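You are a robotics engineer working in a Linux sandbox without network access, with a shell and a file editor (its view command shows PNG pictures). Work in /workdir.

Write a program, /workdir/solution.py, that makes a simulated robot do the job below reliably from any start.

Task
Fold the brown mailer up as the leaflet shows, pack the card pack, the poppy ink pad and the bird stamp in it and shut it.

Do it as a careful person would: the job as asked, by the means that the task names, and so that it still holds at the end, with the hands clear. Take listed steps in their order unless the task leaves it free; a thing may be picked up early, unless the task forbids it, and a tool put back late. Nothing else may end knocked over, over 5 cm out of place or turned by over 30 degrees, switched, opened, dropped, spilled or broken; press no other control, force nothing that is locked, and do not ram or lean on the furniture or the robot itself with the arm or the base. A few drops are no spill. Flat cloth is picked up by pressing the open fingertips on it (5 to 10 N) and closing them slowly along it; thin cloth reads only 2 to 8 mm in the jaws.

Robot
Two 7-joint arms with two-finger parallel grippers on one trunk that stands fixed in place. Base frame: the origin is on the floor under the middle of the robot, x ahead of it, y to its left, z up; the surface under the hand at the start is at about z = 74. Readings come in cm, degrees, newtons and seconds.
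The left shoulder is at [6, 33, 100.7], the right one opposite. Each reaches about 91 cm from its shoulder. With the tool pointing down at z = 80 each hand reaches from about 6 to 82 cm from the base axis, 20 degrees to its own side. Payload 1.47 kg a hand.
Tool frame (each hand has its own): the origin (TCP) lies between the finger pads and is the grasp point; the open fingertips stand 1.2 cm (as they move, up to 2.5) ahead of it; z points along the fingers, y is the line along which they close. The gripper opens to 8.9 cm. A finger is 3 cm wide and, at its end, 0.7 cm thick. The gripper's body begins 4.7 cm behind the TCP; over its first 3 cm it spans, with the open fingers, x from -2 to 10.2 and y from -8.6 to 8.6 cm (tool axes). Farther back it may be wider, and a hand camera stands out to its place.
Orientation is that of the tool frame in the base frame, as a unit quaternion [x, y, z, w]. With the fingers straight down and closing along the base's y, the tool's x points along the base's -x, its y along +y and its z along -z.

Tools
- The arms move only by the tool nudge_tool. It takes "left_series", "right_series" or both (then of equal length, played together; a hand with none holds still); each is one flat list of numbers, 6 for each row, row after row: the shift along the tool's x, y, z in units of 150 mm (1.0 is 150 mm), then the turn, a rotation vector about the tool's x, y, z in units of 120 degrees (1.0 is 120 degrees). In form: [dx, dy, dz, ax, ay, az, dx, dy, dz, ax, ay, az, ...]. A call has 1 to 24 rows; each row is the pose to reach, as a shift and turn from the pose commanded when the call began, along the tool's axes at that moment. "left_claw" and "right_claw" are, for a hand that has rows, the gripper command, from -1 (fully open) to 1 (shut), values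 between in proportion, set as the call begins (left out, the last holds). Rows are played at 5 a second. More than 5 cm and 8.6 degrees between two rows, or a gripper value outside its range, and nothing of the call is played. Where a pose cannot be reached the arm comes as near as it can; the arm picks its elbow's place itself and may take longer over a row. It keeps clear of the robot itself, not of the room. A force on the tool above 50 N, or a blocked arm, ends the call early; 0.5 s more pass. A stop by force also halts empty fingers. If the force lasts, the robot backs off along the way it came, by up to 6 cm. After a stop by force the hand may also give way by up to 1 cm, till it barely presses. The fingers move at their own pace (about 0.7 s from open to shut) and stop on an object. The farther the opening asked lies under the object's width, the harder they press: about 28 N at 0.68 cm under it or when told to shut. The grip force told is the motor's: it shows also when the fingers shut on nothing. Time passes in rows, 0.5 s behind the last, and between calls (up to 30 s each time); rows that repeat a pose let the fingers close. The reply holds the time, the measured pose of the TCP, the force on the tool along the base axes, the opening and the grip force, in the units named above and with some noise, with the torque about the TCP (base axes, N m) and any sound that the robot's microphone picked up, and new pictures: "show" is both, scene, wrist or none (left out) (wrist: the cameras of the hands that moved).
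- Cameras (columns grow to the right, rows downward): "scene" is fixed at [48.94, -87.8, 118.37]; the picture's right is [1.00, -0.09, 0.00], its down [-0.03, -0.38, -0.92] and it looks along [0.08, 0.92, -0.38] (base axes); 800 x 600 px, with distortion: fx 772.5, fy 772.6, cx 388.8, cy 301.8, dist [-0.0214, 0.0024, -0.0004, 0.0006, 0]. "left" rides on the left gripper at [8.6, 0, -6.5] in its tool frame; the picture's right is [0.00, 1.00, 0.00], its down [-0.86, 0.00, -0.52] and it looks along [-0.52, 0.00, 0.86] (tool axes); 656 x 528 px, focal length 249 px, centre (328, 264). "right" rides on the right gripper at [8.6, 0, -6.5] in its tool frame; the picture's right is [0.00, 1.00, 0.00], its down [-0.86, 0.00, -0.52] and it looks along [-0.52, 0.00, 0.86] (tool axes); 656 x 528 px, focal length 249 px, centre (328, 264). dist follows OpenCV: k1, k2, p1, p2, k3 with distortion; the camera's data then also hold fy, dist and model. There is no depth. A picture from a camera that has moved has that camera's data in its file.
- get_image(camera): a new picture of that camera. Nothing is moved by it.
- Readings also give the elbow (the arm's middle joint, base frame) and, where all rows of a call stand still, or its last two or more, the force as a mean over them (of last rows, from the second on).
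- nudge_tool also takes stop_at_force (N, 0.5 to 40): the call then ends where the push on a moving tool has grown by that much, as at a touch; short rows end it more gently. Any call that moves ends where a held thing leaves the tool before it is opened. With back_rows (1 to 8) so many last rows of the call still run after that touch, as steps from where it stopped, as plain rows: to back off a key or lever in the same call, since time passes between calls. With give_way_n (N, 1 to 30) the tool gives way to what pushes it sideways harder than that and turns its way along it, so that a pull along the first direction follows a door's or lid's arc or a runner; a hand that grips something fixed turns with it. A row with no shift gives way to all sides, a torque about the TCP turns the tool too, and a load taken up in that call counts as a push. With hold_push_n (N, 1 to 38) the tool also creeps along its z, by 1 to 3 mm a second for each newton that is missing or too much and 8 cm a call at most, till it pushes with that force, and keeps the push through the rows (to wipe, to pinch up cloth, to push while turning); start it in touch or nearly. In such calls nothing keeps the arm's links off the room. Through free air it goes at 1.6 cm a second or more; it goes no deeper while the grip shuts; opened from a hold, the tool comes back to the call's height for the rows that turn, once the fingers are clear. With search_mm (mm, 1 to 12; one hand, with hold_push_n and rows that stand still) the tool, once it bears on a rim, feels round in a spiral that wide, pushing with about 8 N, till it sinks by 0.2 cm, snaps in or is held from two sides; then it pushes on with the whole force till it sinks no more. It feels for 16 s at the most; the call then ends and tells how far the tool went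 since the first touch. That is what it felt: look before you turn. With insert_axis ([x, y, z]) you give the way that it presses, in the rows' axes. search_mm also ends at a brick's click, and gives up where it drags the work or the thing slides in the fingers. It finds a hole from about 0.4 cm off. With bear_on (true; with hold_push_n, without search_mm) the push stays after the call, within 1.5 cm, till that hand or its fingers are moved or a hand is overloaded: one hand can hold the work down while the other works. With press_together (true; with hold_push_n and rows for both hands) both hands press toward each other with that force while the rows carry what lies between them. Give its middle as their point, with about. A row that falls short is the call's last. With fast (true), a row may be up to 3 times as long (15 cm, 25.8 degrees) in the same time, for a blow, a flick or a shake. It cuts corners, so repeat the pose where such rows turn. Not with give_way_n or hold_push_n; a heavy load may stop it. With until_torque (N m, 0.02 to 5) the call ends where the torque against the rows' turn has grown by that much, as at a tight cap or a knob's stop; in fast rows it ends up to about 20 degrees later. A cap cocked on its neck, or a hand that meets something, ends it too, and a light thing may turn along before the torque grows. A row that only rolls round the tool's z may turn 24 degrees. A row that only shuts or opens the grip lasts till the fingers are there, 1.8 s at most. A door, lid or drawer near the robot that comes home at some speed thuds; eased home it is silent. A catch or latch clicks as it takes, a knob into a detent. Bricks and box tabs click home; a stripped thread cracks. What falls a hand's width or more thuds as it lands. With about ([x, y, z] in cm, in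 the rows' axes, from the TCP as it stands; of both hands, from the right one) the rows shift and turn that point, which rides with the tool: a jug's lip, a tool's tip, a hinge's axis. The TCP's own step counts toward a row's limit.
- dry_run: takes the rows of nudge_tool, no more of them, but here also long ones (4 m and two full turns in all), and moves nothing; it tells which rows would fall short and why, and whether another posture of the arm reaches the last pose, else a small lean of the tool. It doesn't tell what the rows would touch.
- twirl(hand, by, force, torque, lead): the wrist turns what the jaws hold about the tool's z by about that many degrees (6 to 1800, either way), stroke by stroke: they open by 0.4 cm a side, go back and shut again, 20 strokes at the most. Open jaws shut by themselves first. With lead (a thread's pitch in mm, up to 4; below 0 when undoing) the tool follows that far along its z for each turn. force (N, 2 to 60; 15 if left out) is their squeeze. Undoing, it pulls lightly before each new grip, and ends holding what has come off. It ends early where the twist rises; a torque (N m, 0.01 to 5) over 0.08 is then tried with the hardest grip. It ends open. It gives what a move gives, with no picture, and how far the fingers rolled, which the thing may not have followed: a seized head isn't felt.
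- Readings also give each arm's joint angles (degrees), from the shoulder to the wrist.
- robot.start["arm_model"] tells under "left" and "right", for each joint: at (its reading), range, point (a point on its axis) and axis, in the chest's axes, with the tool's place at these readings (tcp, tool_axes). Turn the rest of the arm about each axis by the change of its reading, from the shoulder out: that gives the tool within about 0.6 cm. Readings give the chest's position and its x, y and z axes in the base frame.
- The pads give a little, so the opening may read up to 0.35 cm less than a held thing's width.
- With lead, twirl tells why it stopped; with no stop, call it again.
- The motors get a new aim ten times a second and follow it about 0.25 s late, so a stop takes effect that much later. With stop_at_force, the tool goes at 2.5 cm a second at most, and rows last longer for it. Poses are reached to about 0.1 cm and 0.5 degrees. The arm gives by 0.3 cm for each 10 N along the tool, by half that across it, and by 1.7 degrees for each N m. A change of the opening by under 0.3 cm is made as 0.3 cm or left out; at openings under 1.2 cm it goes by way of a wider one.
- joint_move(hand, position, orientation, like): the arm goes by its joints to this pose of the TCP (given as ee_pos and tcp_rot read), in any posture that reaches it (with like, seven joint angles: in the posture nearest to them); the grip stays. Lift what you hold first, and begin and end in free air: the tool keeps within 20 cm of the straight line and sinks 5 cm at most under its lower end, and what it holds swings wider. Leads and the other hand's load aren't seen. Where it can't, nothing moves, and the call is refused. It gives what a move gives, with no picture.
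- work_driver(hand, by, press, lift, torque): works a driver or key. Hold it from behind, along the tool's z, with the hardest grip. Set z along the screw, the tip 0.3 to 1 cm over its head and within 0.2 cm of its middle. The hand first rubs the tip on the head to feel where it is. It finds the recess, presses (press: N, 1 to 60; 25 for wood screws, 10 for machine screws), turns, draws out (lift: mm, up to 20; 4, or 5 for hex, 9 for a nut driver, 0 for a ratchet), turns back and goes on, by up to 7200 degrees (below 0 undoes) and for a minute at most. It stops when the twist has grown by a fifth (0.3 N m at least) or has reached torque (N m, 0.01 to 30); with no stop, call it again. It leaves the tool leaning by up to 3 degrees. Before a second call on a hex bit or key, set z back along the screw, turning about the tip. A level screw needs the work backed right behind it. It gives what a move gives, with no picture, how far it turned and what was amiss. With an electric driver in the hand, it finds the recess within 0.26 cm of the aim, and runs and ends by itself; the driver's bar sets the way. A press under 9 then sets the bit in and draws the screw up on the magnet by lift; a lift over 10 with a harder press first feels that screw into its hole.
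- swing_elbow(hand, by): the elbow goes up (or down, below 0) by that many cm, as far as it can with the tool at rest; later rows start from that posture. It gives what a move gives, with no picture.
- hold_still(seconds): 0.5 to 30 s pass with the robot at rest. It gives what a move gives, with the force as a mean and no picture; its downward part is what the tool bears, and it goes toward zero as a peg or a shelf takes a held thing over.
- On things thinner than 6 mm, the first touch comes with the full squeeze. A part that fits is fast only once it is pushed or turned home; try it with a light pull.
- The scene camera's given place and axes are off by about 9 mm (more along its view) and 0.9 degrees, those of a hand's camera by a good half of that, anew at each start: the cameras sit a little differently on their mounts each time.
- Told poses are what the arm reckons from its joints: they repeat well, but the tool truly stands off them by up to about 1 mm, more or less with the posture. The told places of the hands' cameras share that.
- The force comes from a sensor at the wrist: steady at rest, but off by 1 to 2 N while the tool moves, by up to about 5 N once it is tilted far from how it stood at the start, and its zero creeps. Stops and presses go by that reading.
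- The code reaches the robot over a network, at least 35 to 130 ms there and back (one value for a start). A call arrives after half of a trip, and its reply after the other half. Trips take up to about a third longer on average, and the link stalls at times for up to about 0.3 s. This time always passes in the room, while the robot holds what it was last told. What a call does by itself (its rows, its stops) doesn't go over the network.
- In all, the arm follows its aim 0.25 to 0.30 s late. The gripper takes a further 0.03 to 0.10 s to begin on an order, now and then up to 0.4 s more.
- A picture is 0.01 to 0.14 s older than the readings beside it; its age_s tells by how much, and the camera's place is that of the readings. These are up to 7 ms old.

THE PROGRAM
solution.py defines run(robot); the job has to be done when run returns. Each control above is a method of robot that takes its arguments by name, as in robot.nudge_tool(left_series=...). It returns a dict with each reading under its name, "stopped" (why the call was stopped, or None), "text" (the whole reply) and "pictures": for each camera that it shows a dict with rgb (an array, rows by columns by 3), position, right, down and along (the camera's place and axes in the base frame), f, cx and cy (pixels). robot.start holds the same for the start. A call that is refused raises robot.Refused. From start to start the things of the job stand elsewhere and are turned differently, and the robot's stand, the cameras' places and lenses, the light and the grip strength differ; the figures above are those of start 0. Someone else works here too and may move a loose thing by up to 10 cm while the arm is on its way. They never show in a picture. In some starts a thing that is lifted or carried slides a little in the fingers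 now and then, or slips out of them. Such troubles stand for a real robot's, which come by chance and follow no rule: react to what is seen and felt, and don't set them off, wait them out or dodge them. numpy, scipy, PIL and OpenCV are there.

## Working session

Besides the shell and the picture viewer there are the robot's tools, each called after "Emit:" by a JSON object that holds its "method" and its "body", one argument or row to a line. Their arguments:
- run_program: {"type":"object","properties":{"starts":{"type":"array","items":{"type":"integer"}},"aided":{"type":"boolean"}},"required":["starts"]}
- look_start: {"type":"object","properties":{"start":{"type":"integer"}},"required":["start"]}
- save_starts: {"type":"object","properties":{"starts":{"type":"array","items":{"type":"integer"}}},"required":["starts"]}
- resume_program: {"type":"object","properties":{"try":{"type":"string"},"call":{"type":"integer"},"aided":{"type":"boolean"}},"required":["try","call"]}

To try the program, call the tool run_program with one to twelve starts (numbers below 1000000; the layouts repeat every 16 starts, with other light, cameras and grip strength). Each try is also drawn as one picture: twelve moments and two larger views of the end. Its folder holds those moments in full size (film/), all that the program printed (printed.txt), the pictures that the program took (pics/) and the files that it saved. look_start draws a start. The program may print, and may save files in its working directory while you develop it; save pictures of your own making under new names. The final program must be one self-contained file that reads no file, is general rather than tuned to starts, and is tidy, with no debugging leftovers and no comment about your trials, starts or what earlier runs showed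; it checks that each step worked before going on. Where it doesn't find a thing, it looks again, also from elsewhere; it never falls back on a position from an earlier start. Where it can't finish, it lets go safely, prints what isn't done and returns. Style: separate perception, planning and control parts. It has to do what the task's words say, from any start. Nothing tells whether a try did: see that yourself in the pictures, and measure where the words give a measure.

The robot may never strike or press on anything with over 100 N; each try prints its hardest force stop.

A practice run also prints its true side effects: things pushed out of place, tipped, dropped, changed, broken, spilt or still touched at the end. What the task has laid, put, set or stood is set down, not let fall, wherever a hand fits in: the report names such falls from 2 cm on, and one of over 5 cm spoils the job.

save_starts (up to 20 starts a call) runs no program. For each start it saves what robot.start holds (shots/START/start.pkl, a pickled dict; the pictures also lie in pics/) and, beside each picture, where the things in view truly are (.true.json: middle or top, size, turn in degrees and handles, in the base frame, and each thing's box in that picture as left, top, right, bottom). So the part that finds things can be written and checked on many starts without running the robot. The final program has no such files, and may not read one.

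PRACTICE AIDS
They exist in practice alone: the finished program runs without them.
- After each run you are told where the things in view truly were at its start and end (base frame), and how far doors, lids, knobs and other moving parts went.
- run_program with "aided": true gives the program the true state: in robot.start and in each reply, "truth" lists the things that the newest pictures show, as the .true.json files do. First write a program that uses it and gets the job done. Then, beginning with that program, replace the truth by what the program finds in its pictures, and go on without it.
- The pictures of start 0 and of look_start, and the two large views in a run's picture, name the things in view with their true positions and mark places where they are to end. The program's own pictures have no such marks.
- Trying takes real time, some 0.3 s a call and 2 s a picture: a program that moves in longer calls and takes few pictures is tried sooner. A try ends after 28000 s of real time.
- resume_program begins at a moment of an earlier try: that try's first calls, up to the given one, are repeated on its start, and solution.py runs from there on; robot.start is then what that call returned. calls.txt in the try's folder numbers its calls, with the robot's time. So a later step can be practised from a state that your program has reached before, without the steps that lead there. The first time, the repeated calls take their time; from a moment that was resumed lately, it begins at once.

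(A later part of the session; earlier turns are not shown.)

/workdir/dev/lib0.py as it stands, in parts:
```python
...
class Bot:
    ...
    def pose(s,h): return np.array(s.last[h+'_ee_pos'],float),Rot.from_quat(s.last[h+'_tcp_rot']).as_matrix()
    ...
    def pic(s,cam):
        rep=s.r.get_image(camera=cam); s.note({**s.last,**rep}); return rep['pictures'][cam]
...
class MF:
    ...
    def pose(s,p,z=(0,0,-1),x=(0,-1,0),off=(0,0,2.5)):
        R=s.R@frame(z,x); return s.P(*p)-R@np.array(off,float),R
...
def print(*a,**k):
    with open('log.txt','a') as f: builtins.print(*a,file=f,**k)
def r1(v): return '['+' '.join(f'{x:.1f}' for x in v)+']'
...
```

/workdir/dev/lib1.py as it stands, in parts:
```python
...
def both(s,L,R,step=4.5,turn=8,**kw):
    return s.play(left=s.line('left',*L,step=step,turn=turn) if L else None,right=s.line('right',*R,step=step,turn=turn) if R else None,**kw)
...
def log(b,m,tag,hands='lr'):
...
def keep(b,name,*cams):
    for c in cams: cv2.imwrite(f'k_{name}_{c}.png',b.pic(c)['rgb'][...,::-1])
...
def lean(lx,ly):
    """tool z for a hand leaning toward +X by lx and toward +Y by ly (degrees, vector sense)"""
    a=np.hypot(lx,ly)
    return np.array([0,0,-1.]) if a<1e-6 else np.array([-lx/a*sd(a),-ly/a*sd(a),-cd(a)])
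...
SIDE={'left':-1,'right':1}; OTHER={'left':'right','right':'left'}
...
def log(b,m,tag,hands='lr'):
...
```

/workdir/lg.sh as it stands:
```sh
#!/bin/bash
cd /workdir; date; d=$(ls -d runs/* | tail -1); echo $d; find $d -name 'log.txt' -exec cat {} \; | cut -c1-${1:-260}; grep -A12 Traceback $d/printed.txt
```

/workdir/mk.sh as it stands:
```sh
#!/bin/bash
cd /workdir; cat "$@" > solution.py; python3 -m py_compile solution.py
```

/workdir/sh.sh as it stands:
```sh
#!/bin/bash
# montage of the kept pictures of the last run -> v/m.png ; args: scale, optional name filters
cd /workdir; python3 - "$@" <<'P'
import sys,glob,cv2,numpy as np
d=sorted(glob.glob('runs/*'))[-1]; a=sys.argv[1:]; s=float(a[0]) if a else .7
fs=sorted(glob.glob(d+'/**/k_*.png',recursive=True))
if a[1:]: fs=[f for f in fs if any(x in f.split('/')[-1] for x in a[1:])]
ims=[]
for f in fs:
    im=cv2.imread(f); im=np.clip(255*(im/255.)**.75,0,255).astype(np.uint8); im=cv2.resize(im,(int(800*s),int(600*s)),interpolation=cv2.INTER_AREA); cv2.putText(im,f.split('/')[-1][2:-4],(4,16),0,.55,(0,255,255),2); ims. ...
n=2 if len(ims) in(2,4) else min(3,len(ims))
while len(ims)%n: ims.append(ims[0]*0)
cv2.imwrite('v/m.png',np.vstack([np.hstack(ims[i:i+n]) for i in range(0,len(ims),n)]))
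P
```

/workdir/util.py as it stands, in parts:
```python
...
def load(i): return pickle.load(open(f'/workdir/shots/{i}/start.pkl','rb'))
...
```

```bash
cd /workdir; ./lg.sh; ./sh.sh .65
```

```text
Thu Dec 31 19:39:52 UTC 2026
runs/021_start15
drag t6 |l[0.0 -1.3 0.3] F[-1.1 2.6 15.9] j-137 | c=(49.6, 23.2, -89.0, 0)
seesaw t12 |l[-3.0 -10.3 0.3] F[-2.7 -14.1 47.2] j-63 |r[17.1 20.5 4.4] F[0.0 0.1 -0.7] j-133 | F=-5 lfe=2 c=(48.9, 23.2, -89.0, 16)
  STOP stopped in row 4 (left hand): the force on the tool passed its limit a [] []
under t13 |l[-3.0 -10.3 0.3] F[0.4 -4.3 14.9] j-62 |r[13.7 20.6 4.4] F[-0.7 0.9 -0.9] j-132 | B=-2 c=(48.9, 23.2, -89.0, 15)
hold t17 |l[1.0 -0.0 1.2] F[-0.3 2.5 9.0] j-1 |r[13.8 20.6 4.2] F[0.5 -0.3 -2.6] j-132 | F=1 B=13 lid=6 rw=16 c=(49.2, 23.3, -89.0, 0)
a50 t20 |l[0.9 -0.1 1.2] F[-2.8 -1.4 11.3] j-1 |r[8.7 16.7 10.3] F[0.9 1.8 -1.0] j-175 | B=46 lid=8 c=(48.8, 23.6, -86.0, 0)
a90 t22 |l[0.9 -0.1 1.2] F[-3.3 -1.3 11.6] j-1 |r[8.6 7.7 14.9] F[0.5 1.4 -0.2] j-175 | B=87
  STOP  [('right', 'row 2 (row 2: joint 5, 7 at its end (1 is at the shoulder); short by 1.1 cm and 5.0 degrees)')] [[95.2, 107.8, -94.2, 115.9, 175.4, 97.4, -175.4]]
a120 t23 |l[0.9 -0.1 1.2] F[-3.3 -1.5 11.8] j-1 |r[8.6 7.7 14.8] F[0.3 1.2 -0.3] j-175 | 
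  STOP  [('left ', "row 6 (row 6: the arm would meet the robot's body; short by 1.1 cm and 0.0 degrees)")] [[16.8, -33.8, -52.5, 173.0, -158.3, 5.5, -59.7]]
away t25 |l[-13.2 -13.9 6.4] F[0.4 0.1 0.5] j-60 |r[8.6 7.7 14.8] F[0.2 0.2 -1.0] j-175 | B=46 lid=2 rw=6 c=(39.1, 28.9, -112.0, 1)
  STOP  [('right', 'row 1 (row 1: joint 5, 7 at its end (1 is at the shoulder); short by 1.8 cm and 7.0 degrees)')] [[96.2, 108.1, -94.2, 116.6, 175.2, 96.5, -175.6]]
a145 t26 |l[-13.2 -13.8 6.4] F[0.3 -0.1 0.2] j-60 |r[8.6 7.5 14.9] F[0.0 0.4 -0.8] j-176 | c=(39.1, 28.9, -112.0, 2)
held t36 |l[-13.2 -13.8 6.4] F[0.4 -0.1 0.4] j-60 |r[8.5 7.5 14.9] F[-0.1 0.3 -0.9] j-176 | 
  STOP  [('right', 'row 1 (row 1: joint 5, 7 at its end (1 is at the shoulder); short by 1.9 cm and 8.0 degrees)')] [[96.6, 108.2, -94.3, 117.0, 175.1, 96.5, -175.8]]
back t37 |l[-13.2 -13.8 6.4] F[0.3 -0.3 0.4] j-60 |r[8.6 7.4 15.0] F[-0.2 -0.1 -0.6] j-176 | 
free t39 |l[-13.2 -13.8 6.4] F[0.3 -0.2 0.4] j-60 |r[19.2 4.2 19.1] F[0.2 0.1 -0.6] j-176 | B=35 c=(39.0, 28.9, -113.0, 0)
  REACH right 66.6
  STOP  [('right', "row 3 (row 3: the arm would meet the robot's body; short by 4.0 cm and 4.0 degrees)")] [[114.7, 105.5, -98.7, 146.3, 157.0, 107.9, -174.1]]
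hold t43 |l[-13.3 1.3 1.4] F[5.5 -11.0 29.4] j35 |r[18.3 15.3 18.3] F[-0.3 0.1 -0.8] j-174 | lid=0 c=(39.6, 29.1, -113.0, 0)
  REACH right 65.9
  STOP  [('right', "row 1 (row 1: the arm would meet the robot's body; short by 4.4 cm and 6.0 degrees)")] [[114.6, 105.5, -98.7, 146.3, 157.0, 107.9, -174.1]]
a56 t45 |l[-12.9 0.8 1.4] F[5.1 -10.7 29.3] j35 |r[18.7 14.9 18.3] F[-0.2 0.0 -0.7] j-174 | 
  REACH right 64.4
  STOP  [('right', "row 1 (row 1: the arm would meet the robot's body; short by 4.2 cm and 7.0 degrees)")] [[114.8, 105.5, -98.6, 146.3, 157.1, 107.8, -174.1]]
a142 t46 |l[-12.9 0.8 1.4] F[4.9 -10.4 29.3] j35 |r[18.6 14.8 18.3] F[-0.0 0.1 -0.5] j-174 | 
held t56 |l[-12.9 0.8 1.4] F[5.0 -9.9 29.0] j35 |r[18.7 14.8 18.3] F[0.0 0.2 -0.5] j-174 | 
  REACH right 64.3
  STOP  [('right', "row 1 (row 1: the arm would meet the robot's body; short by 3.9 cm and 7.0 degrees)")] [[114.7, 105.5, -98.6, 146.3, 157.1, 107.8, -174.1]]
back t57 |l[-12.9 0.8 1.4] F[4.8 -10.0 29.1] j35 |r[18.7 14.8 18.3] F[0.1 0.1 -0.4] j-174 | 
  STOP  [('left ', 'row 1 (row 1: joint 5, 6 at its end (1 is at the shoulder); short by 0.8 cm and 0.0 degrees)')] [[140.3, -79.6, -152.7, 46.9, -175.5, -94.8, 41.3]]
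free t58 |l[-15.4 1.0 2.3] F[0.4 0.1 -0.1] j41 |r[20.8 15.0 19.4] F[-0.3 0.1 -0.6] j-175 | c=(40.0, 29.7, -114.0, 0)
  STOP  [('left ', 'row 19 (row 19: joint 3, 7 at its end (1 is at the shoulder); short by 0.3 cm and 3.0 degrees)')] [[144.3, -33.3, -172.9, 94.3, -166.0, -77.2, 176.4]]
  STOP  [('left ', 'row 1 (row 1: joint 3, 7 at its end (1 is at the shoulder); short by 2.4 cm and 7.0 degrees)')] [[144.5, -32.9, -173.5, 95.6, -165.5, -76.4, 176.2]]
seat t65 |l[-12.3 -5.8 13.1] F[0.2 0.2 0.2] j176 | 
  STOP  [('right', "row 1 (row 1: the arm would meet the robot's body; short by 4.4 cm and 2.0 degrees)")] [[113.9, 105.4, -100.8, 149.4, 155.2, 111.9, -174.8]]
  STOP  [('right', "row 1 (row 1: the arm would meet the robot's body; short by 4.3 cm and 2.0 degrees)")] [[113.9, 105.4, -100.8, 149.4, 155.1, 111.9, -174.8]]
  STOP  [('right', "row 1 (row 1: the arm would meet the robot's body; short by 4.2 cm and 2.0 degrees)")] [[113.9, 105.4, -100.8, 149.4, 155.2, 111.9, -174.8]]
ear145 t67 |l[-12.3 -5.8 13.1] F[0.1 0.3 0.3] j176 |r[21.2 15.3 19.4] F[0.0 0.2 -0.7] j-175 | 
  STOP  [('right', "row 1 (row 1: the arm would meet the robot's body; short by 4.3 cm and 2.0 degrees)")] [[113.9, 105.4, -100.8, 149.4, 155.1, 111.9, -174.8]]
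out t72 |l[-12.3 -5.8 13.1] F[0.0 0.2 0.3] j176 |r[21.2 15.3 19.4] F[0.1 0.1 -0.6] j-175 | 
  STOP  [('right', "row 1 (row 1: the arm would meet the robot's body; short by 2.2 cm and 1.0 degrees)")] [[116.5, 116.6, -96.8, 150.7, 165.3, 111.2, -165.4]]
  STOP  [('right', "row 1 (row 1: the arm would meet the robot's body; short by 4.4 cm and 2.0 degrees)")] [[116.5, 116.6, -96.8, 150.6, 165.3, 111.2, -165.6]]
ear145 t74 |l[-12.3 -5.9 13.1] F[0.1 0.2 0.0] j176 |r[20.9 14.6 17.3] F[-0.2 0.0 -0.5] j-166 | 
  STOP  [('right', "row 1 (row 1: the arm would meet the robot's body; short by 4.2 cm and 2.0 degrees)")] [[116.5, 116.6, -96.8, 150.6, 165.3, 111.2, -165.6]]
out t78 |l[-12.3 -5.8 13.1] F[-0.0 0.1 0.0] j176 |r[20.9 14.6 17.3] F[-0.1 0.1 -0.5] j-166 | 
  STOP  [('left ', 'row 1 (row 1: joint 3, 7 at its end (1 is at the shoulder); short by 1.4 cm and 4.0 degrees)'), ('right', "row 1 (row 1: the arm would meet the robot's body; short by 0.8 cm and 5.0 degrees)")] [[144.2, -32.3, -173.6, 96.9, -164.7, -75.3, 1
tilt t79 |l[-12.0 -5.9 12.8] F[-0.1 -0.2 0.3] j176 |r[20.9 14.6 17.3] F[-0.1 0.1 -0.6] j-166 | 
  STOP  [('right', "row 1 (row 1: the arm would meet the robot's body; short by 1.6 cm and 7.0 degrees)")] [[116.4, 116.6, -96.8, 150.6, 165.3, 111.2, -165.6]]
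under t80 |l[-12.3 -5.8 13.1] F[0.0 0.2 0.0] j176 |r[20.9 14.6 17.3] F[-0.1 0.2 -0.6] j-166 | 
  STOP  [('right', "row 1 (row 1: the arm would meet the robot's body; short by 1.5 cm and 7.0 degrees)")] [[116.4, 116.6, -96.8, 150.6, 165.3, 111.2, -165.6]]
up t81 |l[-12.3 -5.8 13.1] F[0.0 0.2 0.0] j176 |r[20.9 14.6 17.3] F[-0.1 0.3 -0.6] j-166 | 
  STOP  [('right', "row 1 (row 1: the arm would meet the robot's body; short by 4.0 cm and 6.0 degrees)")] [[116.4, 116.6, -96.8, 150.6, 165.3, 111.2, -165.6]]
roll60 t82 |l[-12.3 -5.8 13.1] F[0.2 0.2 0.1] j176 |r[20.9 14.6 17.3] F[-0.2 0.2 -0.7] j-166 | 
  STOP  [('right', "row 1 (row 1: the arm would meet the robot's body; short by 3.2 cm and 7.0 degrees)")] [[116.3, 116.8, -97.3, 150.4, 164.7, 111.3, -165.2]]
roll90 t83 |l[-12.3 -5.8 13.1] F[0.1 0.3 0.0] j176 |r[20.8 14.5 17.3] F[0.0 0.0 -0.5] j-165 | 
open t84 |l[-12.3 -5.8 13.1] F[0.2 0.3 -0.1] j176 |r[21.0 14.5 17.4] F[-0.1 0.1 -0.5] j-165 w5.5 | 
  STOP  [('right', "row 1 (row 1: the arm would meet the robot's body; short by 1.0 cm and 3.0 degrees)")] [[116.3, 116.8, -97.3, 150.4, 164.7, 111.3, -165.2]]
down t85 |l[-12.3 -5.8 13.1] F[0.1 0.3 -0.1] j176 |r[21.0 14.5 17.4] F[0.1 0.0 -0.5] j-165 w5.5 | 
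  STOP  [('right', "row 1 (row 1: the arm would meet the robot's body; short by 3.0 cm and 8.0 degrees)")] [[116.3, 116.8, -97.3, 150.4, 164.7, 111.3, -165.2]]
w3 t86 |l[-12.3 -5.8 13.1] F[0.1 0.2 -0.2] j176 |r[20.7 14.5 17.3] F[-0.0 0.1 -0.5] j-165 w2.96 | 
shut t88 |l[-12.3 -5.8 13.1] F[0.0 0.2 -0.1] j176 |r[20.8 14.5 17.3] F[0.0 0.0 -0.5] j-165 | 
open t90 |l[-12.3 -5.8 13.1] F[0.0 0.4 -0.2] j176 |r[20.7 14.5 17.3] F[0.0 0.0 -0.4] j-165 w3.0 | 
  STOP  [('right', "row 1 (row 1: the arm would meet the robot's body; short by 2.6 cm and 8.0 degrees)")] [[116.3, 116.8, -97.3, 150.4, 164.7, 111.3, -165.2]]
free t91 |l[-12.3 -5.8 13.1] F[0.1 0.3 0.0] j176 |r[20.7 14.5 17.3] F[0.0 -0.1 -0.4] j-165 w3.0 | 
```

View /workdir/v/m.png

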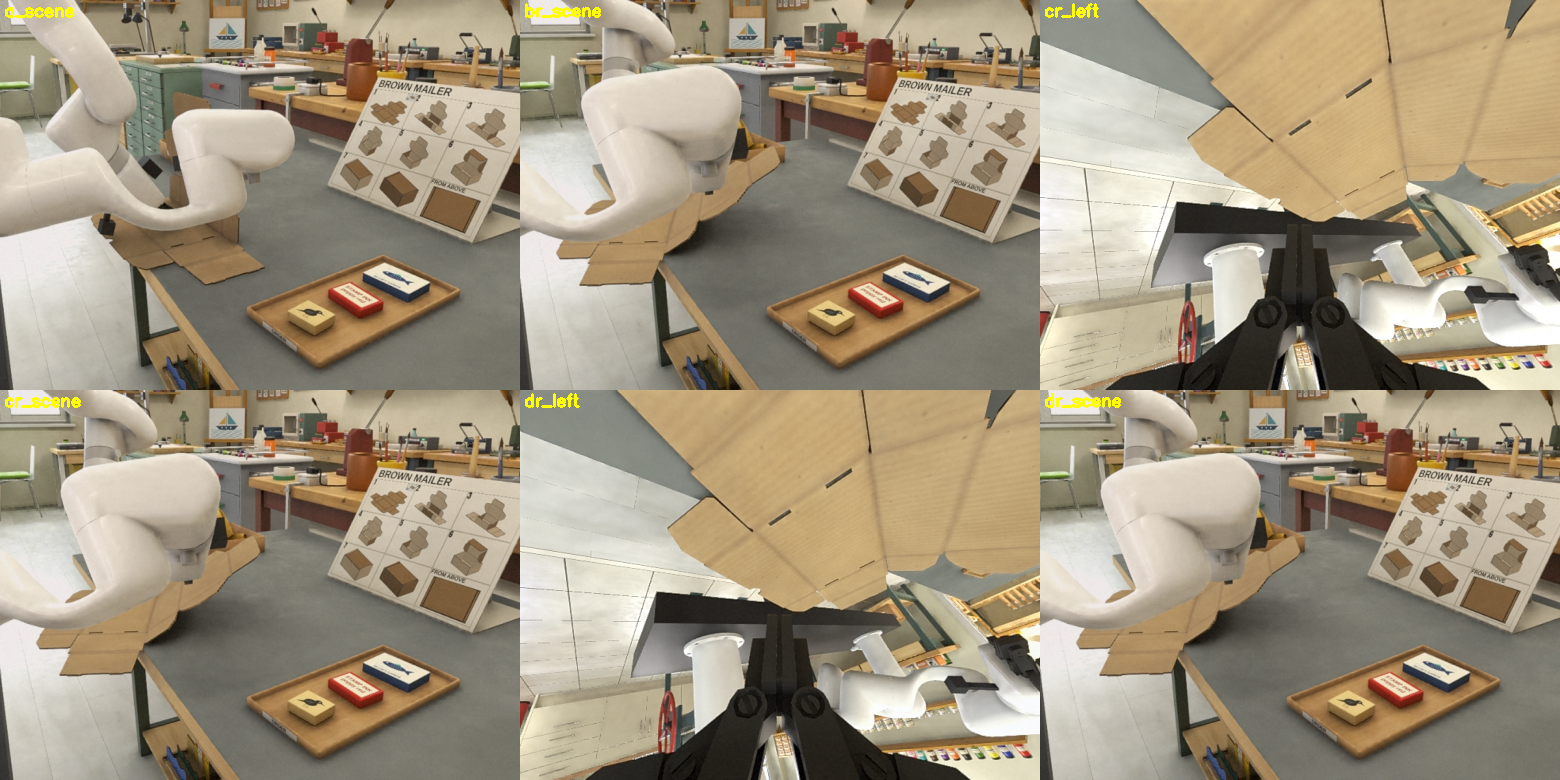

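```bash
cd /workdir
cat >> dev/lib1.py <<'E'
class Abort(Exception): pass
_play2=Bot.play
REC=[]
def play3(s,left=None,right=None,**kw):
    q0={h:s.last[h+'_joint angles'] for h in SIDE}; c0=dict(s.cmd)
    rep=_play2(s,left,right,**kw)
    bad=[k for k in rep if k.endswith('the arm can')] or (rep['stopped'] and 'stop_at_force' not in kw and 'until_torque' not in kw)
    REC.append(dict(q0=q0,c0=c0,left=left,right=right,bad=bool(bad),rep={k:v for k,v in rep.items() if k.startswith(('left_','right_'))}))
    pickle.dump(REC,open('rec.pkl','wb'))
    if bad: raise Abort()
    return rep
Bot.play=play3
def guarded(f):
    def run(robot):
        b=Bot(robot); b.pic('scene')
        try: f(b)
        except Abort:
            log(b,MF(b),'ABORT'); keep(b,'z','scene')
    return run
E
cat > dev/r.py <<'E'
@guarded
def run(b):
    m=MF(b); U=(0,0,1)
    def P(X,Y,lx,ly,x,Z=8): return m.pose((X,Y-4,Z),lean(lx,ly),x)
    L=[P(-5,0,0,0,(0,-1,0)),P(-5,-10,-10,-17,(1,-1,0)),P(-5,0,-35,-30,(0,-1,0)),P(-13,2,-50,0,U),P(-12,-6,-25,0,(0,1,0)),P(-8,-6,-25,0,(-1,0,0)),P(-20,4,-55,0,(0,1,0)),P(-10,-6,-55,0,(0,1,0)),P(-28,0,-55,0,U),P(-14,0,-30,0,(1,-1,0)),P(-10,0,0,0,(0,-1,0)),P(-5,0,0,0,(0,-1,0))]
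    R=[P(30,5,20,0,(-1,0,0)),P(17,20,75,-15,U),P(11,12,65,0,U,20),P(11,-4,55,0,U,16),P(20,-10,30,-20,(0,-1,0)),P(12,-12,15,-40,(0,-1,0)),P(14,-8,55,0,(0,-1,0)),P(10,6,55,0,(0,-1,0)),P(14,-6,25,0,(-1,0,0)),P(14,-6,25,0,(0,1,0)),P(12,-6,25,0,(1,0,0)),P(36,0,0,0,(0,-1,0),25)]
    for l,r in zip(L,R):
        b.both([l],[r]); print(r1(b.last['left_joint angles']),r1(b.last['right_joint angles']),b.last['t'])
E
./mk.sh dev/lib0.py dev/lib1.py dev/r.py; python3 -c "
import pickle
print(pickle.load(open('shots/0/start.pkl','rb'))['arm_model']['left']['range'])"
```

```text
[[-175.0, 175.0], [-116.0, 118.0], [-175.0, 175.0], [-3.0, 181.0], [-175.0, 175.0], [-95.0, 178.0], [-175.0, 175.0]]
```

Emit:
{"method": "run_program", "body": {
  "starts": [15]
}}

```text
start 15: the program crashed; ended at 0 s after 1 calls; force stops 0; side effects: none; picture: runs/022_start15/film.png
truly, at the start (base frame, cm): brown mailer middle [53.7, 23.5, 74.1], turned -89.0 degrees; card pack middle [70.5, -16.4, 75.2], turned -80.0 degrees; brown mailer inside top [54.1, 23.5, 74.3], turned -89.0 degrees; poppy ink pad middle [61.6, -17.6, 75.2], turned -87.0 degrees; bird stamp middle [53.2, -18.7, 75.3], turned -77.0 degrees; brown mailer front wall middle [44.0, 23.3, 74.1], turned to 0.0 degrees (shut 90.0, open 0.0); brown mailer left front ear middle [43.9, 35.6, 74.1], turned to -0.0 degrees (shut 90.0, open 0.0); brown mailer left outer wall middle [53.5, 37.0, 74.1], turned to 0.0 degrees (shut 90.0, open 0.0); brown mailer right front ear middle [44.2, 11.1, 74.1], turned to -0.0 degrees (shut 90.0, open 0.0); brown mailer left wall top middle [53.5, 40.9, 74.1], turned to 0.0 degrees (shut 90.0, open 0.0); brown mailer right outer wall middle [53.9, 10.0, 74.1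], turned to 0.0 degrees (shut 90.0, open 0.0); brown mailer back wall middle [63.5, 23.6, 74.1], turned to -0.0 degrees (shut 90.0, open 0.0); order tray middle [62.1, -17.5, 74.6], turned -83.0 degrees; brown mailer left inner wall middle [53.4, 44.9, 74.1], turned to 0.0 degrees (shut 90.0, open 0.0); brown mailer left back ear middle [63.2, 35.9, 74.1], turned to 0.0 degrees (shut 90.0, open 0.0); brown mailer right inner wall middle [54.0, 2.1, 74.1], turned to 0.0 degrees (shut 90.0, open 0.0)
truly, at the end (base frame, cm): brown mailer middle [53.7, 23.5, 74.1], turned -89.0 degrees; card pack middle [70.5, -16.4, 75.2], turned -80.0 degrees; brown mailer inside top [54.1, 23.5, 74.3], turned -89.0 degrees; poppy ink pad middle [61.6, -17.6, 75.2], turned -87.0 degrees; bird stamp middle [53.2, -18.7, 75.3], turned -77.0 degrees; brown mailer front wall middle [44.0, 23.3, 74.1], turned to 0.0 degrees (shut 90.0, open 0.0); brown mailer left front ear middle [43.9, 35.6, 74.1], turned to -0.0 degrees (shut 90.0, open 0.0); brown mailer left outer wall middle [53.5, 37.0, 74.1], turned to 0.0 degrees (shut 90.0, open 0.0); brown mailer right front ear middle [44.2, 11.1, 74.1], turned to -0.0 degrees (shut 90.0, open 0.0); brown mailer left wall top middle [53.5, 40.9, 74.1], turned to 0.0 degrees (shut 90.0, open 0.0); brown mailer right outer wall middle [53.9, 10.0, 74.1], turned to 0.0 degrees (shut 90.0, open 0.0); brown mailer back wall middle [63.5, 23.6, 74.1], turned to -0.0 degrees (shut 90.0, open 0.0); order tray middle [62.1, -17.5, 74.6], turned -83.0 degrees; brown mailer left inner wall middle [53.4, 44.9, 74.1], turned to 0.0 degrees (shut 90.0, open 0.0); brown mailer left back ear middle [63.2, 35.9, 74.1], turned to 0.0 degrees (shut 90.0,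 open 0.0); brown mailer right inner wall middle [54.0, 2.1, 74.1], turned to 0.0 degrees (shut 90.0, open 0.0)
truly, parts that move: brown mailer front wall turns from 90 (shut) to 0 (open) degrees: 0 at the start, 0 to 0 on the way, 0 at the end; brown mailer left front ear turns from 90 (shut) to 0 (open) degrees: -0 at the start, -0 to -0 on the way, -0 at the end; brown mailer left outer wall turns from 90 (shut) to 0 (open) degrees: 0 at the start, 0 to 0 on the way, 0 at the end; brown mailer right front ear turns from 90 (shut) to 0 (open) degrees: -0 at the start, -0 to -0 on the way, -0 at the end; brown mailer left wall top turns from 90 (shut) to 0 (open) degrees: 0 at the start, 0 to 0 on the way, 0 at the end; brown mailer right outer wall turns from 90 (shut) to 0 (open) degrees: 0 at the start, 0 to 0 on the way, 0 at the end; brown mailer back wall turns from 90 (shut) to 0 (open) degrees: -0 at the start, -0 to -0 on the way, -0 at the end; brown mailer left inner wall turns from 90 (shut) to 0 (open) degrees: 0 at the start, 0 to 0 on the way, 0 at the end
Traceback (most recent call last):
  File "solution.py", line 220, in run
    try: f(b)
         ~^^^
  File "solution.py", line 226, in run
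    m=MF(b); U=(0,0,1)
  File "solution.py", line 79, in __init__
    m=b.truth['brown mailer']; s.c=np.array([m['centre'][0],m['centre'][1],74.0]); s.R=rot([0,0,1],m['yaw'])
      ~~~~~~~^^^^^^^^^^^^^^^^
KeyError: 'brown mailer'
```

```bash
cd /workdir; ./lg.sh
```

```text
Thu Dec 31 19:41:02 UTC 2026
runs/022_start15
Traceback (most recent call last):
  File "solution.py", line 220, in run
    try: f(b)
         ~^^^
  File "solution.py", line 226, in run
    m=MF(b); U=(0,0,1)
  File "solution.py", line 79, in __init__
    m=b.truth['brown mailer']; s.c=np.array([m['centre'][0],m['centre'][1],74.0]); s.R=rot([0,0,1],m['yaw'])
      ~~~~~~~^^^^^^^^^^^^^^^^
```

```bash
cd /workdir; ls; cat mk.sh lg.sh sh.sh
```

```text
__pycache__
dev
lg.sh
mk.sh
pics
runs
sh.sh
shots
solution.py
start0
util.py
v
#!/bin/bash
cd /workdir; cat "$@" > solution.py; python3 -m py_compile solution.py
#!/bin/bash
cd /workdir; date; d=$(ls -d runs/* | tail -1); echo $d; find $d -name 'log.txt' -exec cat {} \; | cut -c1-${1:-260}; grep -A12 Traceback $d/printed.txt
#!/bin/bash
# montage of the kept pictures of the last run -> v/m.png ; args: scale, optional name filters
cd /workdir; python3 - "$@" <<'P'
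import sys,glob,cv2,numpy as np
d=sorted(glob.glob('runs/*'))[-1]; a=sys.argv[1:]; s=float(a[0]) if a else .7
fs=sorted(glob.glob(d+'/**/k_*.png',recursive=True))
if a[1:]: fs=[f for f in fs if any(x in f.split('/')[-1] for x in a[1:])]
ims=[]
for f in fs:
    im=cv2.imread(f); im=np.clip(255*(im/255.)**.75,0,255).astype(np.uint8); im=cv2.resize(im,(int(800*s),int(600*s)),interpolation=cv2.INTER_AREA); cv2.putText(im,f.split('/')[-1][2:-4],(4,16),0,.55,(0,255,255),2); ims.append(im)
n=2 if len(ims) in(2,4) else min(3,len(ims))
while len(ims)%n: ims.append(ims[0]*0)
cv2.imwrite('v/m.png',np.vstack([np.hstack(ims[i:i+n]) for i in range(0,len(ims),n)]))
P
```

```bash
cd /workdir; cat dev/lib0.py; cat dev/lib1.py
```

```text
import numpy as np, cv2, time, pickle
from scipy.spatial.transform import Rotation as Rot

def unit(v):
    v=np.asarray(v,float); return v/np.linalg.norm(v)
def rot(axis,deg): return Rot.from_rotvec(unit(axis)*np.radians(deg)).as_matrix()
def frame(z,x):
    z=unit(z); x=np.asarray(x,float); x=unit(x-z*(x@z)); return np.stack([x,np.cross(z,x),z],1)
DOWN=frame([0,0,-1],[-1,0,0])
def ang(A,B): return np.degrees(Rot.from_matrix(A.T@B).magnitude())

class Bot:
    def __init__(s,robot):
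        s.r=robot; s.last=robot.start; s.cmd={}; s.truth={}; s.n=0
        for h in ('left','right'): s.sync(h)
        s.note(robot.start)
    def note(s,rep):
        s.last=rep
        t=rep.get('truth')
        if t:
            if isinstance(t,dict): t=t.get('things',t)
            for x in t: s.truth[x['name'].replace('brown mailer ','')]=x
        return rep
    def pose(s,h): return np.array(s.last[h+'_ee_pos'],float),Rot.from_quat(s.last[h+'_tcp_rot']).as_matrix()
    def force(s,h): return np.array(s.last[h+'_ft_force'],float)
    def sync(s,h): s.cmd[h]=s.pose(h)
    def rows(s,h,poses):
        p0,R0=s.cmd[h]; out=[]
        for p,R in poses:
            out+=list(R0.T@(np.asarray(p)-p0)/15)+list(np.degrees(Rot.from_matrix(R0.T@R).as_rotvec())/120)
        return [float(v) for v in out]
    def play(s,left=None,right=None,**kw):
        ser={h:list(v) for h,v in (('left',left),('right',right)) if v}
        n=max(len(v) for v in ser.values())
        for v in ser.values(): v+= [v[-1]]*(n-len(v))
        show=kw.pop('show',None)
        for i in range(0,n,24):
            a=dict(kw)
            for h,v in ser.items(): a[h+'_series']=s.rows(h,v[i:i+24])
            if show and i+24>=n: a['show']=show
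            rep=s.note(s.r.nudge_tool(**a))
            if rep['stopped']:
                print('  stopped:',rep['stopped'][:110])
                for h in ser: s.sync(h)
                return rep
            for h,v in ser.items():
                s.cmd[h]=(np.asarray(v[i:i+24][-1][0],float),v[i:i+24][-1][1])
                for k in rep:
                    if k.startswith(h+' hand'):
                        print('  SHORT',k[:25],rep[k])
                        if np.linalg.norm(s.pose(h)[0]-s.cmd[h][0])>0.3 or ang(s.pose(h)[1],s.cmd[h][1])>1.5: s.sync(h)
        return rep
    def line(s,h,*way,step=4.5,turn=8):
        p0,R0=s.cmd[h]; out=[]
        for p,R in way:
            p=p0 if p is None else np.asarray(p,float); R=R0 if R is None else R
            rv=Rot.from_matrix(R0.T@R).as_rotvec()
            n=max(1,int(np.ceil(max(np.linalg.norm(p-p0)/step,np.degrees(np.linalg.norm(rv))/turn))))
            out+=[(p0+(p-p0)*k/n,R0@Rot.from_rotvec(rv*k/n).as_matrix()) for k in range(1,n+1)]
            p0,R0=p,R
        return out
    def go(s,h,*way,step=4.5,turn=8,claw=None,**kw):
        if claw is not None: kw[h+'_claw']=claw
        return s.play(**{h:s.line(h,*way,step=step,turn=turn)},**kw)
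    def rel(s,h,d,**kw): return s.go(h,(s.cmd[h][0]+np.asarray(d,float),None),**kw)
    def pic(s,cam):
        rep=s.r.get_image(camera=cam); s.note({**s.last,**rep}); return rep['pictures'][cam]
    def st(s,tag=''):
        o=f"{tag} t={s.last['t']}"
        for h in ('left','right'):
            p,R=s.pose(h)
            o+=f" | {h[0]} p={np.round(p,2)} err={np.round(p-s.cmd[h][0],2)} {ang(R,s.cmd[h][1]):.1f} F={s.last[h+'_ft_force']} w={s.last[h+'_width']}"
        print(o)
    def hinges(s):
        print('   ',{k:v['now'] for k,v in s.truth.items() if 'now' in v},[s.truth['brown mailer'][k] for k in ('centre','yaw','tilt')] if 'brown mailer' in s.truth else '')

class MF:
    def __init__(s,b):
        m=b.truth['brown mailer']; s.c=np.array([m['centre'][0],m['centre'][1],74.0]); s.R=rot([0,0,1],m['yaw'])
    def P(s,*p): return s.c+s.R@np.array(p,float)
    def V(s,*v): return s.R@np.array(v,float)
    def inv(s,p): return s.R.T@(np.asarray(p)-s.c)
    def pose(s,p,z=(0,0,-1),x=(0,-1,0),off=(0,0,2.5)):
        R=s.R@frame(z,x); return s.P(*p)-R@np.array(off,float),R
def sd(a): return np.sin(np.radians(a))
def cd(a): return np.cos(np.radians(a))
def hs(b,*names):
    return ' '.join(f"{n}={b.truth[n]['now']}" for n in names if n in b.truth)
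import builtins
def print(*a,**k):
    with open('log.txt','a') as f: builtins.print(*a,file=f,**k)
def r1(v): return '['+' '.join(f'{x:.1f}' for x in v)+']'
def r2(v): return '['+' '.join(f'{x:.2f}' for x in v)+']'

def split(h,R):
    """lean rotation vector and unwrapped yaw of a tool orientation"""
    z=R[:,2]; ax=np.cross([0,0,-1.],z); s=np.linalg.norm(ax)
    lean=ax/s*np.arctan2(s,-z[2]) if s>1e-9 else np.zeros(3)
    Y=Rot.from_rotvec(-lean).as_matrix()@R@DOWN.T
    y=np.degrees(np.arctan2(Y[1,0],Y[0,0]))
    return lean,((y+40)%360-40 if h=='left' else (y-40)%360-320)
def join(lean,y): return Rot.from_rotvec(lean).as_matrix()@rot([0,0,1],y)@DOWN
def line(s,h,*way,step=4.5,turn=8):
    p0,R0=s.cmd[h]; out=[]
    for p,R in way:
        p=p0 if p is None else np.asarray(p,float); R=R0 if R is None else R
        l0,y0=split(h,R0); l1,y1=split(h,R)
        n=max(1,int(np.ceil(max(np.linalg.norm(p-p0)/step,np.hypot(np.degrees(np.linalg.norm(l1-l0)),y1-y0)/turn))))
        while True:
            seg=[(p0+(p-p0)*k/n,join(l0+(l1-l0)*k/n,y0+(y1-y0)*k/n)) for k in range(n+1)]
            if max(ang(a[1],c[1]) for a,c in zip(seg,seg[1:]))<=turn+.3: break
            n+=1
        out+=seg[1:]; p0,R0=p,R
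    return out
Bot.line=line
def both(s,L,R,step=4.5,turn=8,**kw):
    return s.play(left=s.line('left',*L,step=step,turn=turn) if L else None,right=s.line('right',*R,step=step,turn=turn) if R else None,**kw)
Bot.both=both
def claw(s,h,w,n=4,**kw):
    return s.play(**{h:[s.cmd[h]]*n,h+'_claw':float(np.clip(1-2*w/8.9,-1,1))},**kw)
Bot.claw=claw
def cl(w): return float(np.clip(1-2*w/8.9,-1,1))
def tipz(w):
    sy=(w/2+2.6-3.5)/5.5; return -15+5.91+5.5*np.sqrt(1-sy*sy)+6.1
SH={'front wall':'F','back wall':'B','left front ear':'lfe','right front ear':'rfe','left back ear':'lbe','right back ear':'rbe','left outer wall':'lo','left wall top':'lt','left inner wall':'li','right outer wall':'ro','right wall top':'rt','right inner wall':'ri','lid':'lid','left lid wing':'lw','right lid wing':'rw'}
def log(b,m,tag,hands='lr'):
    o=f"{tag} t{b.last['t']}"
    for h in ('left','right'):
        if h[0] not in hands: continue
        p,R=b.pose(h); w=b.last[h+'_width']
        o+=f" |{h[0]} tip{r1(m.inv(p+R[:,2]*tipz(w)))} F{r1(m.R.T@b.force(h))} T{np.round(m.R.T@np.array(b.last[h+'_wrist_torque'])*100).astype(int)} w{w}"
    seen={x['name'].replace('brown mailer ','') for x in (b.last.get('truth') or [])}
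    o+=' | '+' '.join(f"{SH.get(k,k)}={v['now']:.0f}"+('' if k in seen else '?') for k,v in b.truth.items() if 'now' in v and abs(v['now'])>.9)
    t=b.truth['brown mailer']; o+=f" c{t['centre']} y{t['yaw']} t{t['tilt']}"
    snd=[f'{k}:{v}' for k,v in b.last.items() if 'sound' in k or 'heard' in k or 'micro' in k]
    print(o,*snd)
def keep(b,name,*cams):
    for c in cams: cv2.imwrite(f'k_{name}_{c}.png',b.pic(c)['rgb'][...,::-1])
def about(pose,piv,axis,deg):
    Q=rot(axis,deg); return piv+Q@(pose[0]-piv),Q@pose[1]
def lean(lx,ly):
    """tool z for a hand leaning toward +X by lx and toward +Y by ly (degrees, vector sense)"""
    a=np.hypot(lx,ly)
    return np.array([0,0,-1.]) if a<1e-6 else np.array([-lx/a*sd(a),-ly/a*sd(a),-cd(a)])
def low(m,p,z,x,w=0):
    """pose with the tip centre over p[:2] and its lowest corner at height p[2]"""
    R=frame(z,x); drop=1.5*abs(R[2,0])+(w/2+.7)*abs(R[2,1])
    return m.pose((p[0],p[1],p[2]+drop),z=z,x=x,off=(0,0,tipz(w)))
def mix(t,ts,vs): 
    vs=np.array(vs,float); return np.interp(t,ts,vs) if vs.ndim==1 else np.array([np.interp(t,ts,c) for c in vs.T])
def up(b,h,d): return (b.cmd[h][0]+np.asarray(d,float),None)
def back(b,h,d): return (b.cmd[h][0]-b.cmd[h][1][:,2]*d,None)
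def reach(h,pose):
    p,R=pose; z=R[:,2]; d=p-24.7*z-np.array([6,33 if h=='left' else -33,100.7]); a=d@z
    return np.hypot(a,np.linalg.norm(d-a*z)-7.6)
def pushed(pose,F):
    """pose to command so that the tool, standing at pose, pushes with force F"""
    p,R=pose; z=R[:,2]; F=np.asarray(F,float); a=F@z
    return p+.045*a*z+.09*(F-a*z),R
_play=Bot.play
def play(s,left=None,right=None,**kw):
    for h,v in (('left',left),('right',right)):
        if v and max(reach(h,q) for q in v)>62.5: print('  REACH',h,round(max(reach(h,q) for q in v),1))
    rep=_play(s,left,right,**kw)
    if rep['stopped'] and 'held thing' in rep['stopped']:
        k=int(rep['stopped'].split('row ')[1].split()[0])
        def rest(h,v): return v and s.line(h,v[min(k,len(v))-1])+v[k:]
        return play(s,rest('left',left),rest('right',right),**kw)
    return rep
Bot.play=play
SIDE={'left':-1,'right':1}; OTHER={'left':'right','right':'left'}
def wait(b,t): return b.note(b.r.hold_still(seconds=t))
def play(s,left=None,right=None,**kw):
    ser={h:list(v) for h,v in (('left',left),('right',right)) if v}
    for h,v in ser.items():
        if max(reach(h,q) for q in v)>62.5: print('  REACH',h,round(max(reach(h,q) for q in v),1))
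    n=max(len(v) for v in ser.values())
    for v in ser.values(): v+= [v[-1]]*(n-len(v))
    for i in range(0,n,24):
        a=dict(kw)
        for h,v in ser.items(): a[h+'_series']=s.rows(h,v[i:i+24])
        rep=s.note(s.r.nudge_tool(**a))
        short=[k for k in rep if k.endswith('the arm can')]
        if rep['stopped'] or short:
            print('  STOP',(rep['stopped'] or '')[:70],[(k[:5],rep[k]) for k in short],[s.last[k[:5].strip()+'_joint angles'] for k in short])
            for h in ser: s.sync(h)
            if rep['stopped'] and 'held thing' in rep['stopped']:
                k=i+int(rep['stopped'].split('row ')[1].split()[0])
                return play(s,**{h:s.line(h,v[k-1])+v[k:] for h,v in ser.items()},**kw)
            return rep
        for h,v in ser.items(): s.cmd[h]=(np.asarray(v[i:i+24][-1][0],float),v[i:i+24][-1][1])
    return rep
Bot.play=play
def log(b,m,tag,hands='lr'):
    o=f"{tag} t{b.last['t']:.0f}"
    for h in ('left','right'):
        if h[0] not in hands: continue
        p,R=b.pose(h); w=b.last[h+'_width']
        o+=f" |{h[0]}{r1(m.inv(p+R[:,2]*tipz(w)))} F{r1(m.R.T@b.force(h))} j{b.last[h+'_joint angles'][6]:.0f}"+(f' w{w}' if w>.1 else '')
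    cur={SH.get(k,k):round(v['now']) for k,v in b.truth.items() if 'now' in v}
    t=b.truth['brown mailer']; cur['c']=(*t['centre'][:2],t['yaw'],t['tilt']); old=getattr(b,'old',{})
    o+=' | '+' '.join(f'{k}={v}' for k,v in cur.items() if v!=old.get(k,0) and (k=='c' or abs(v-old.get(k,0))>1))
    b.old={k:(v if k=='c' or abs(v-old.get(k,0))>1 else old.get(k,0)) for k,v in cur.items()}
    print(o,*[f'{k}:{v}' for k,v in b.last.items() if any(x in k for x in ('sound','heard','micro'))])
class Abort(Exception): pass
_play2=Bot.play
REC=[]
def play3(s,left=None,right=None,**kw):
    q0={h:s.last[h+'_joint angles'] for h in SIDE}; c0=dict(s.cmd)
    rep=_play2(s,left,right,**kw)
    bad=[k for k in rep if k.endswith('the arm can')] or (rep['stopped'] and 'stop_at_force' not in kw and 'until_torque' not in kw)
    REC.append(dict(q0=q0,c0=c0,left=left,right=right,bad=bool(bad),rep={k:v for k,v in rep.items() if k.startswith(('left_','right_'))}))
    pickle.dump(REC,open('rec.pkl','wb'))
    if bad: raise Abort()
    return rep
Bot.play=play3
def guarded(f):
    def run(robot):
        b=Bot(robot); b.pic('scene')
        try: f(b)
        except Abort:
            log(b,MF(b),'ABORT'); keep(b,'z','scene')
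    return run
```

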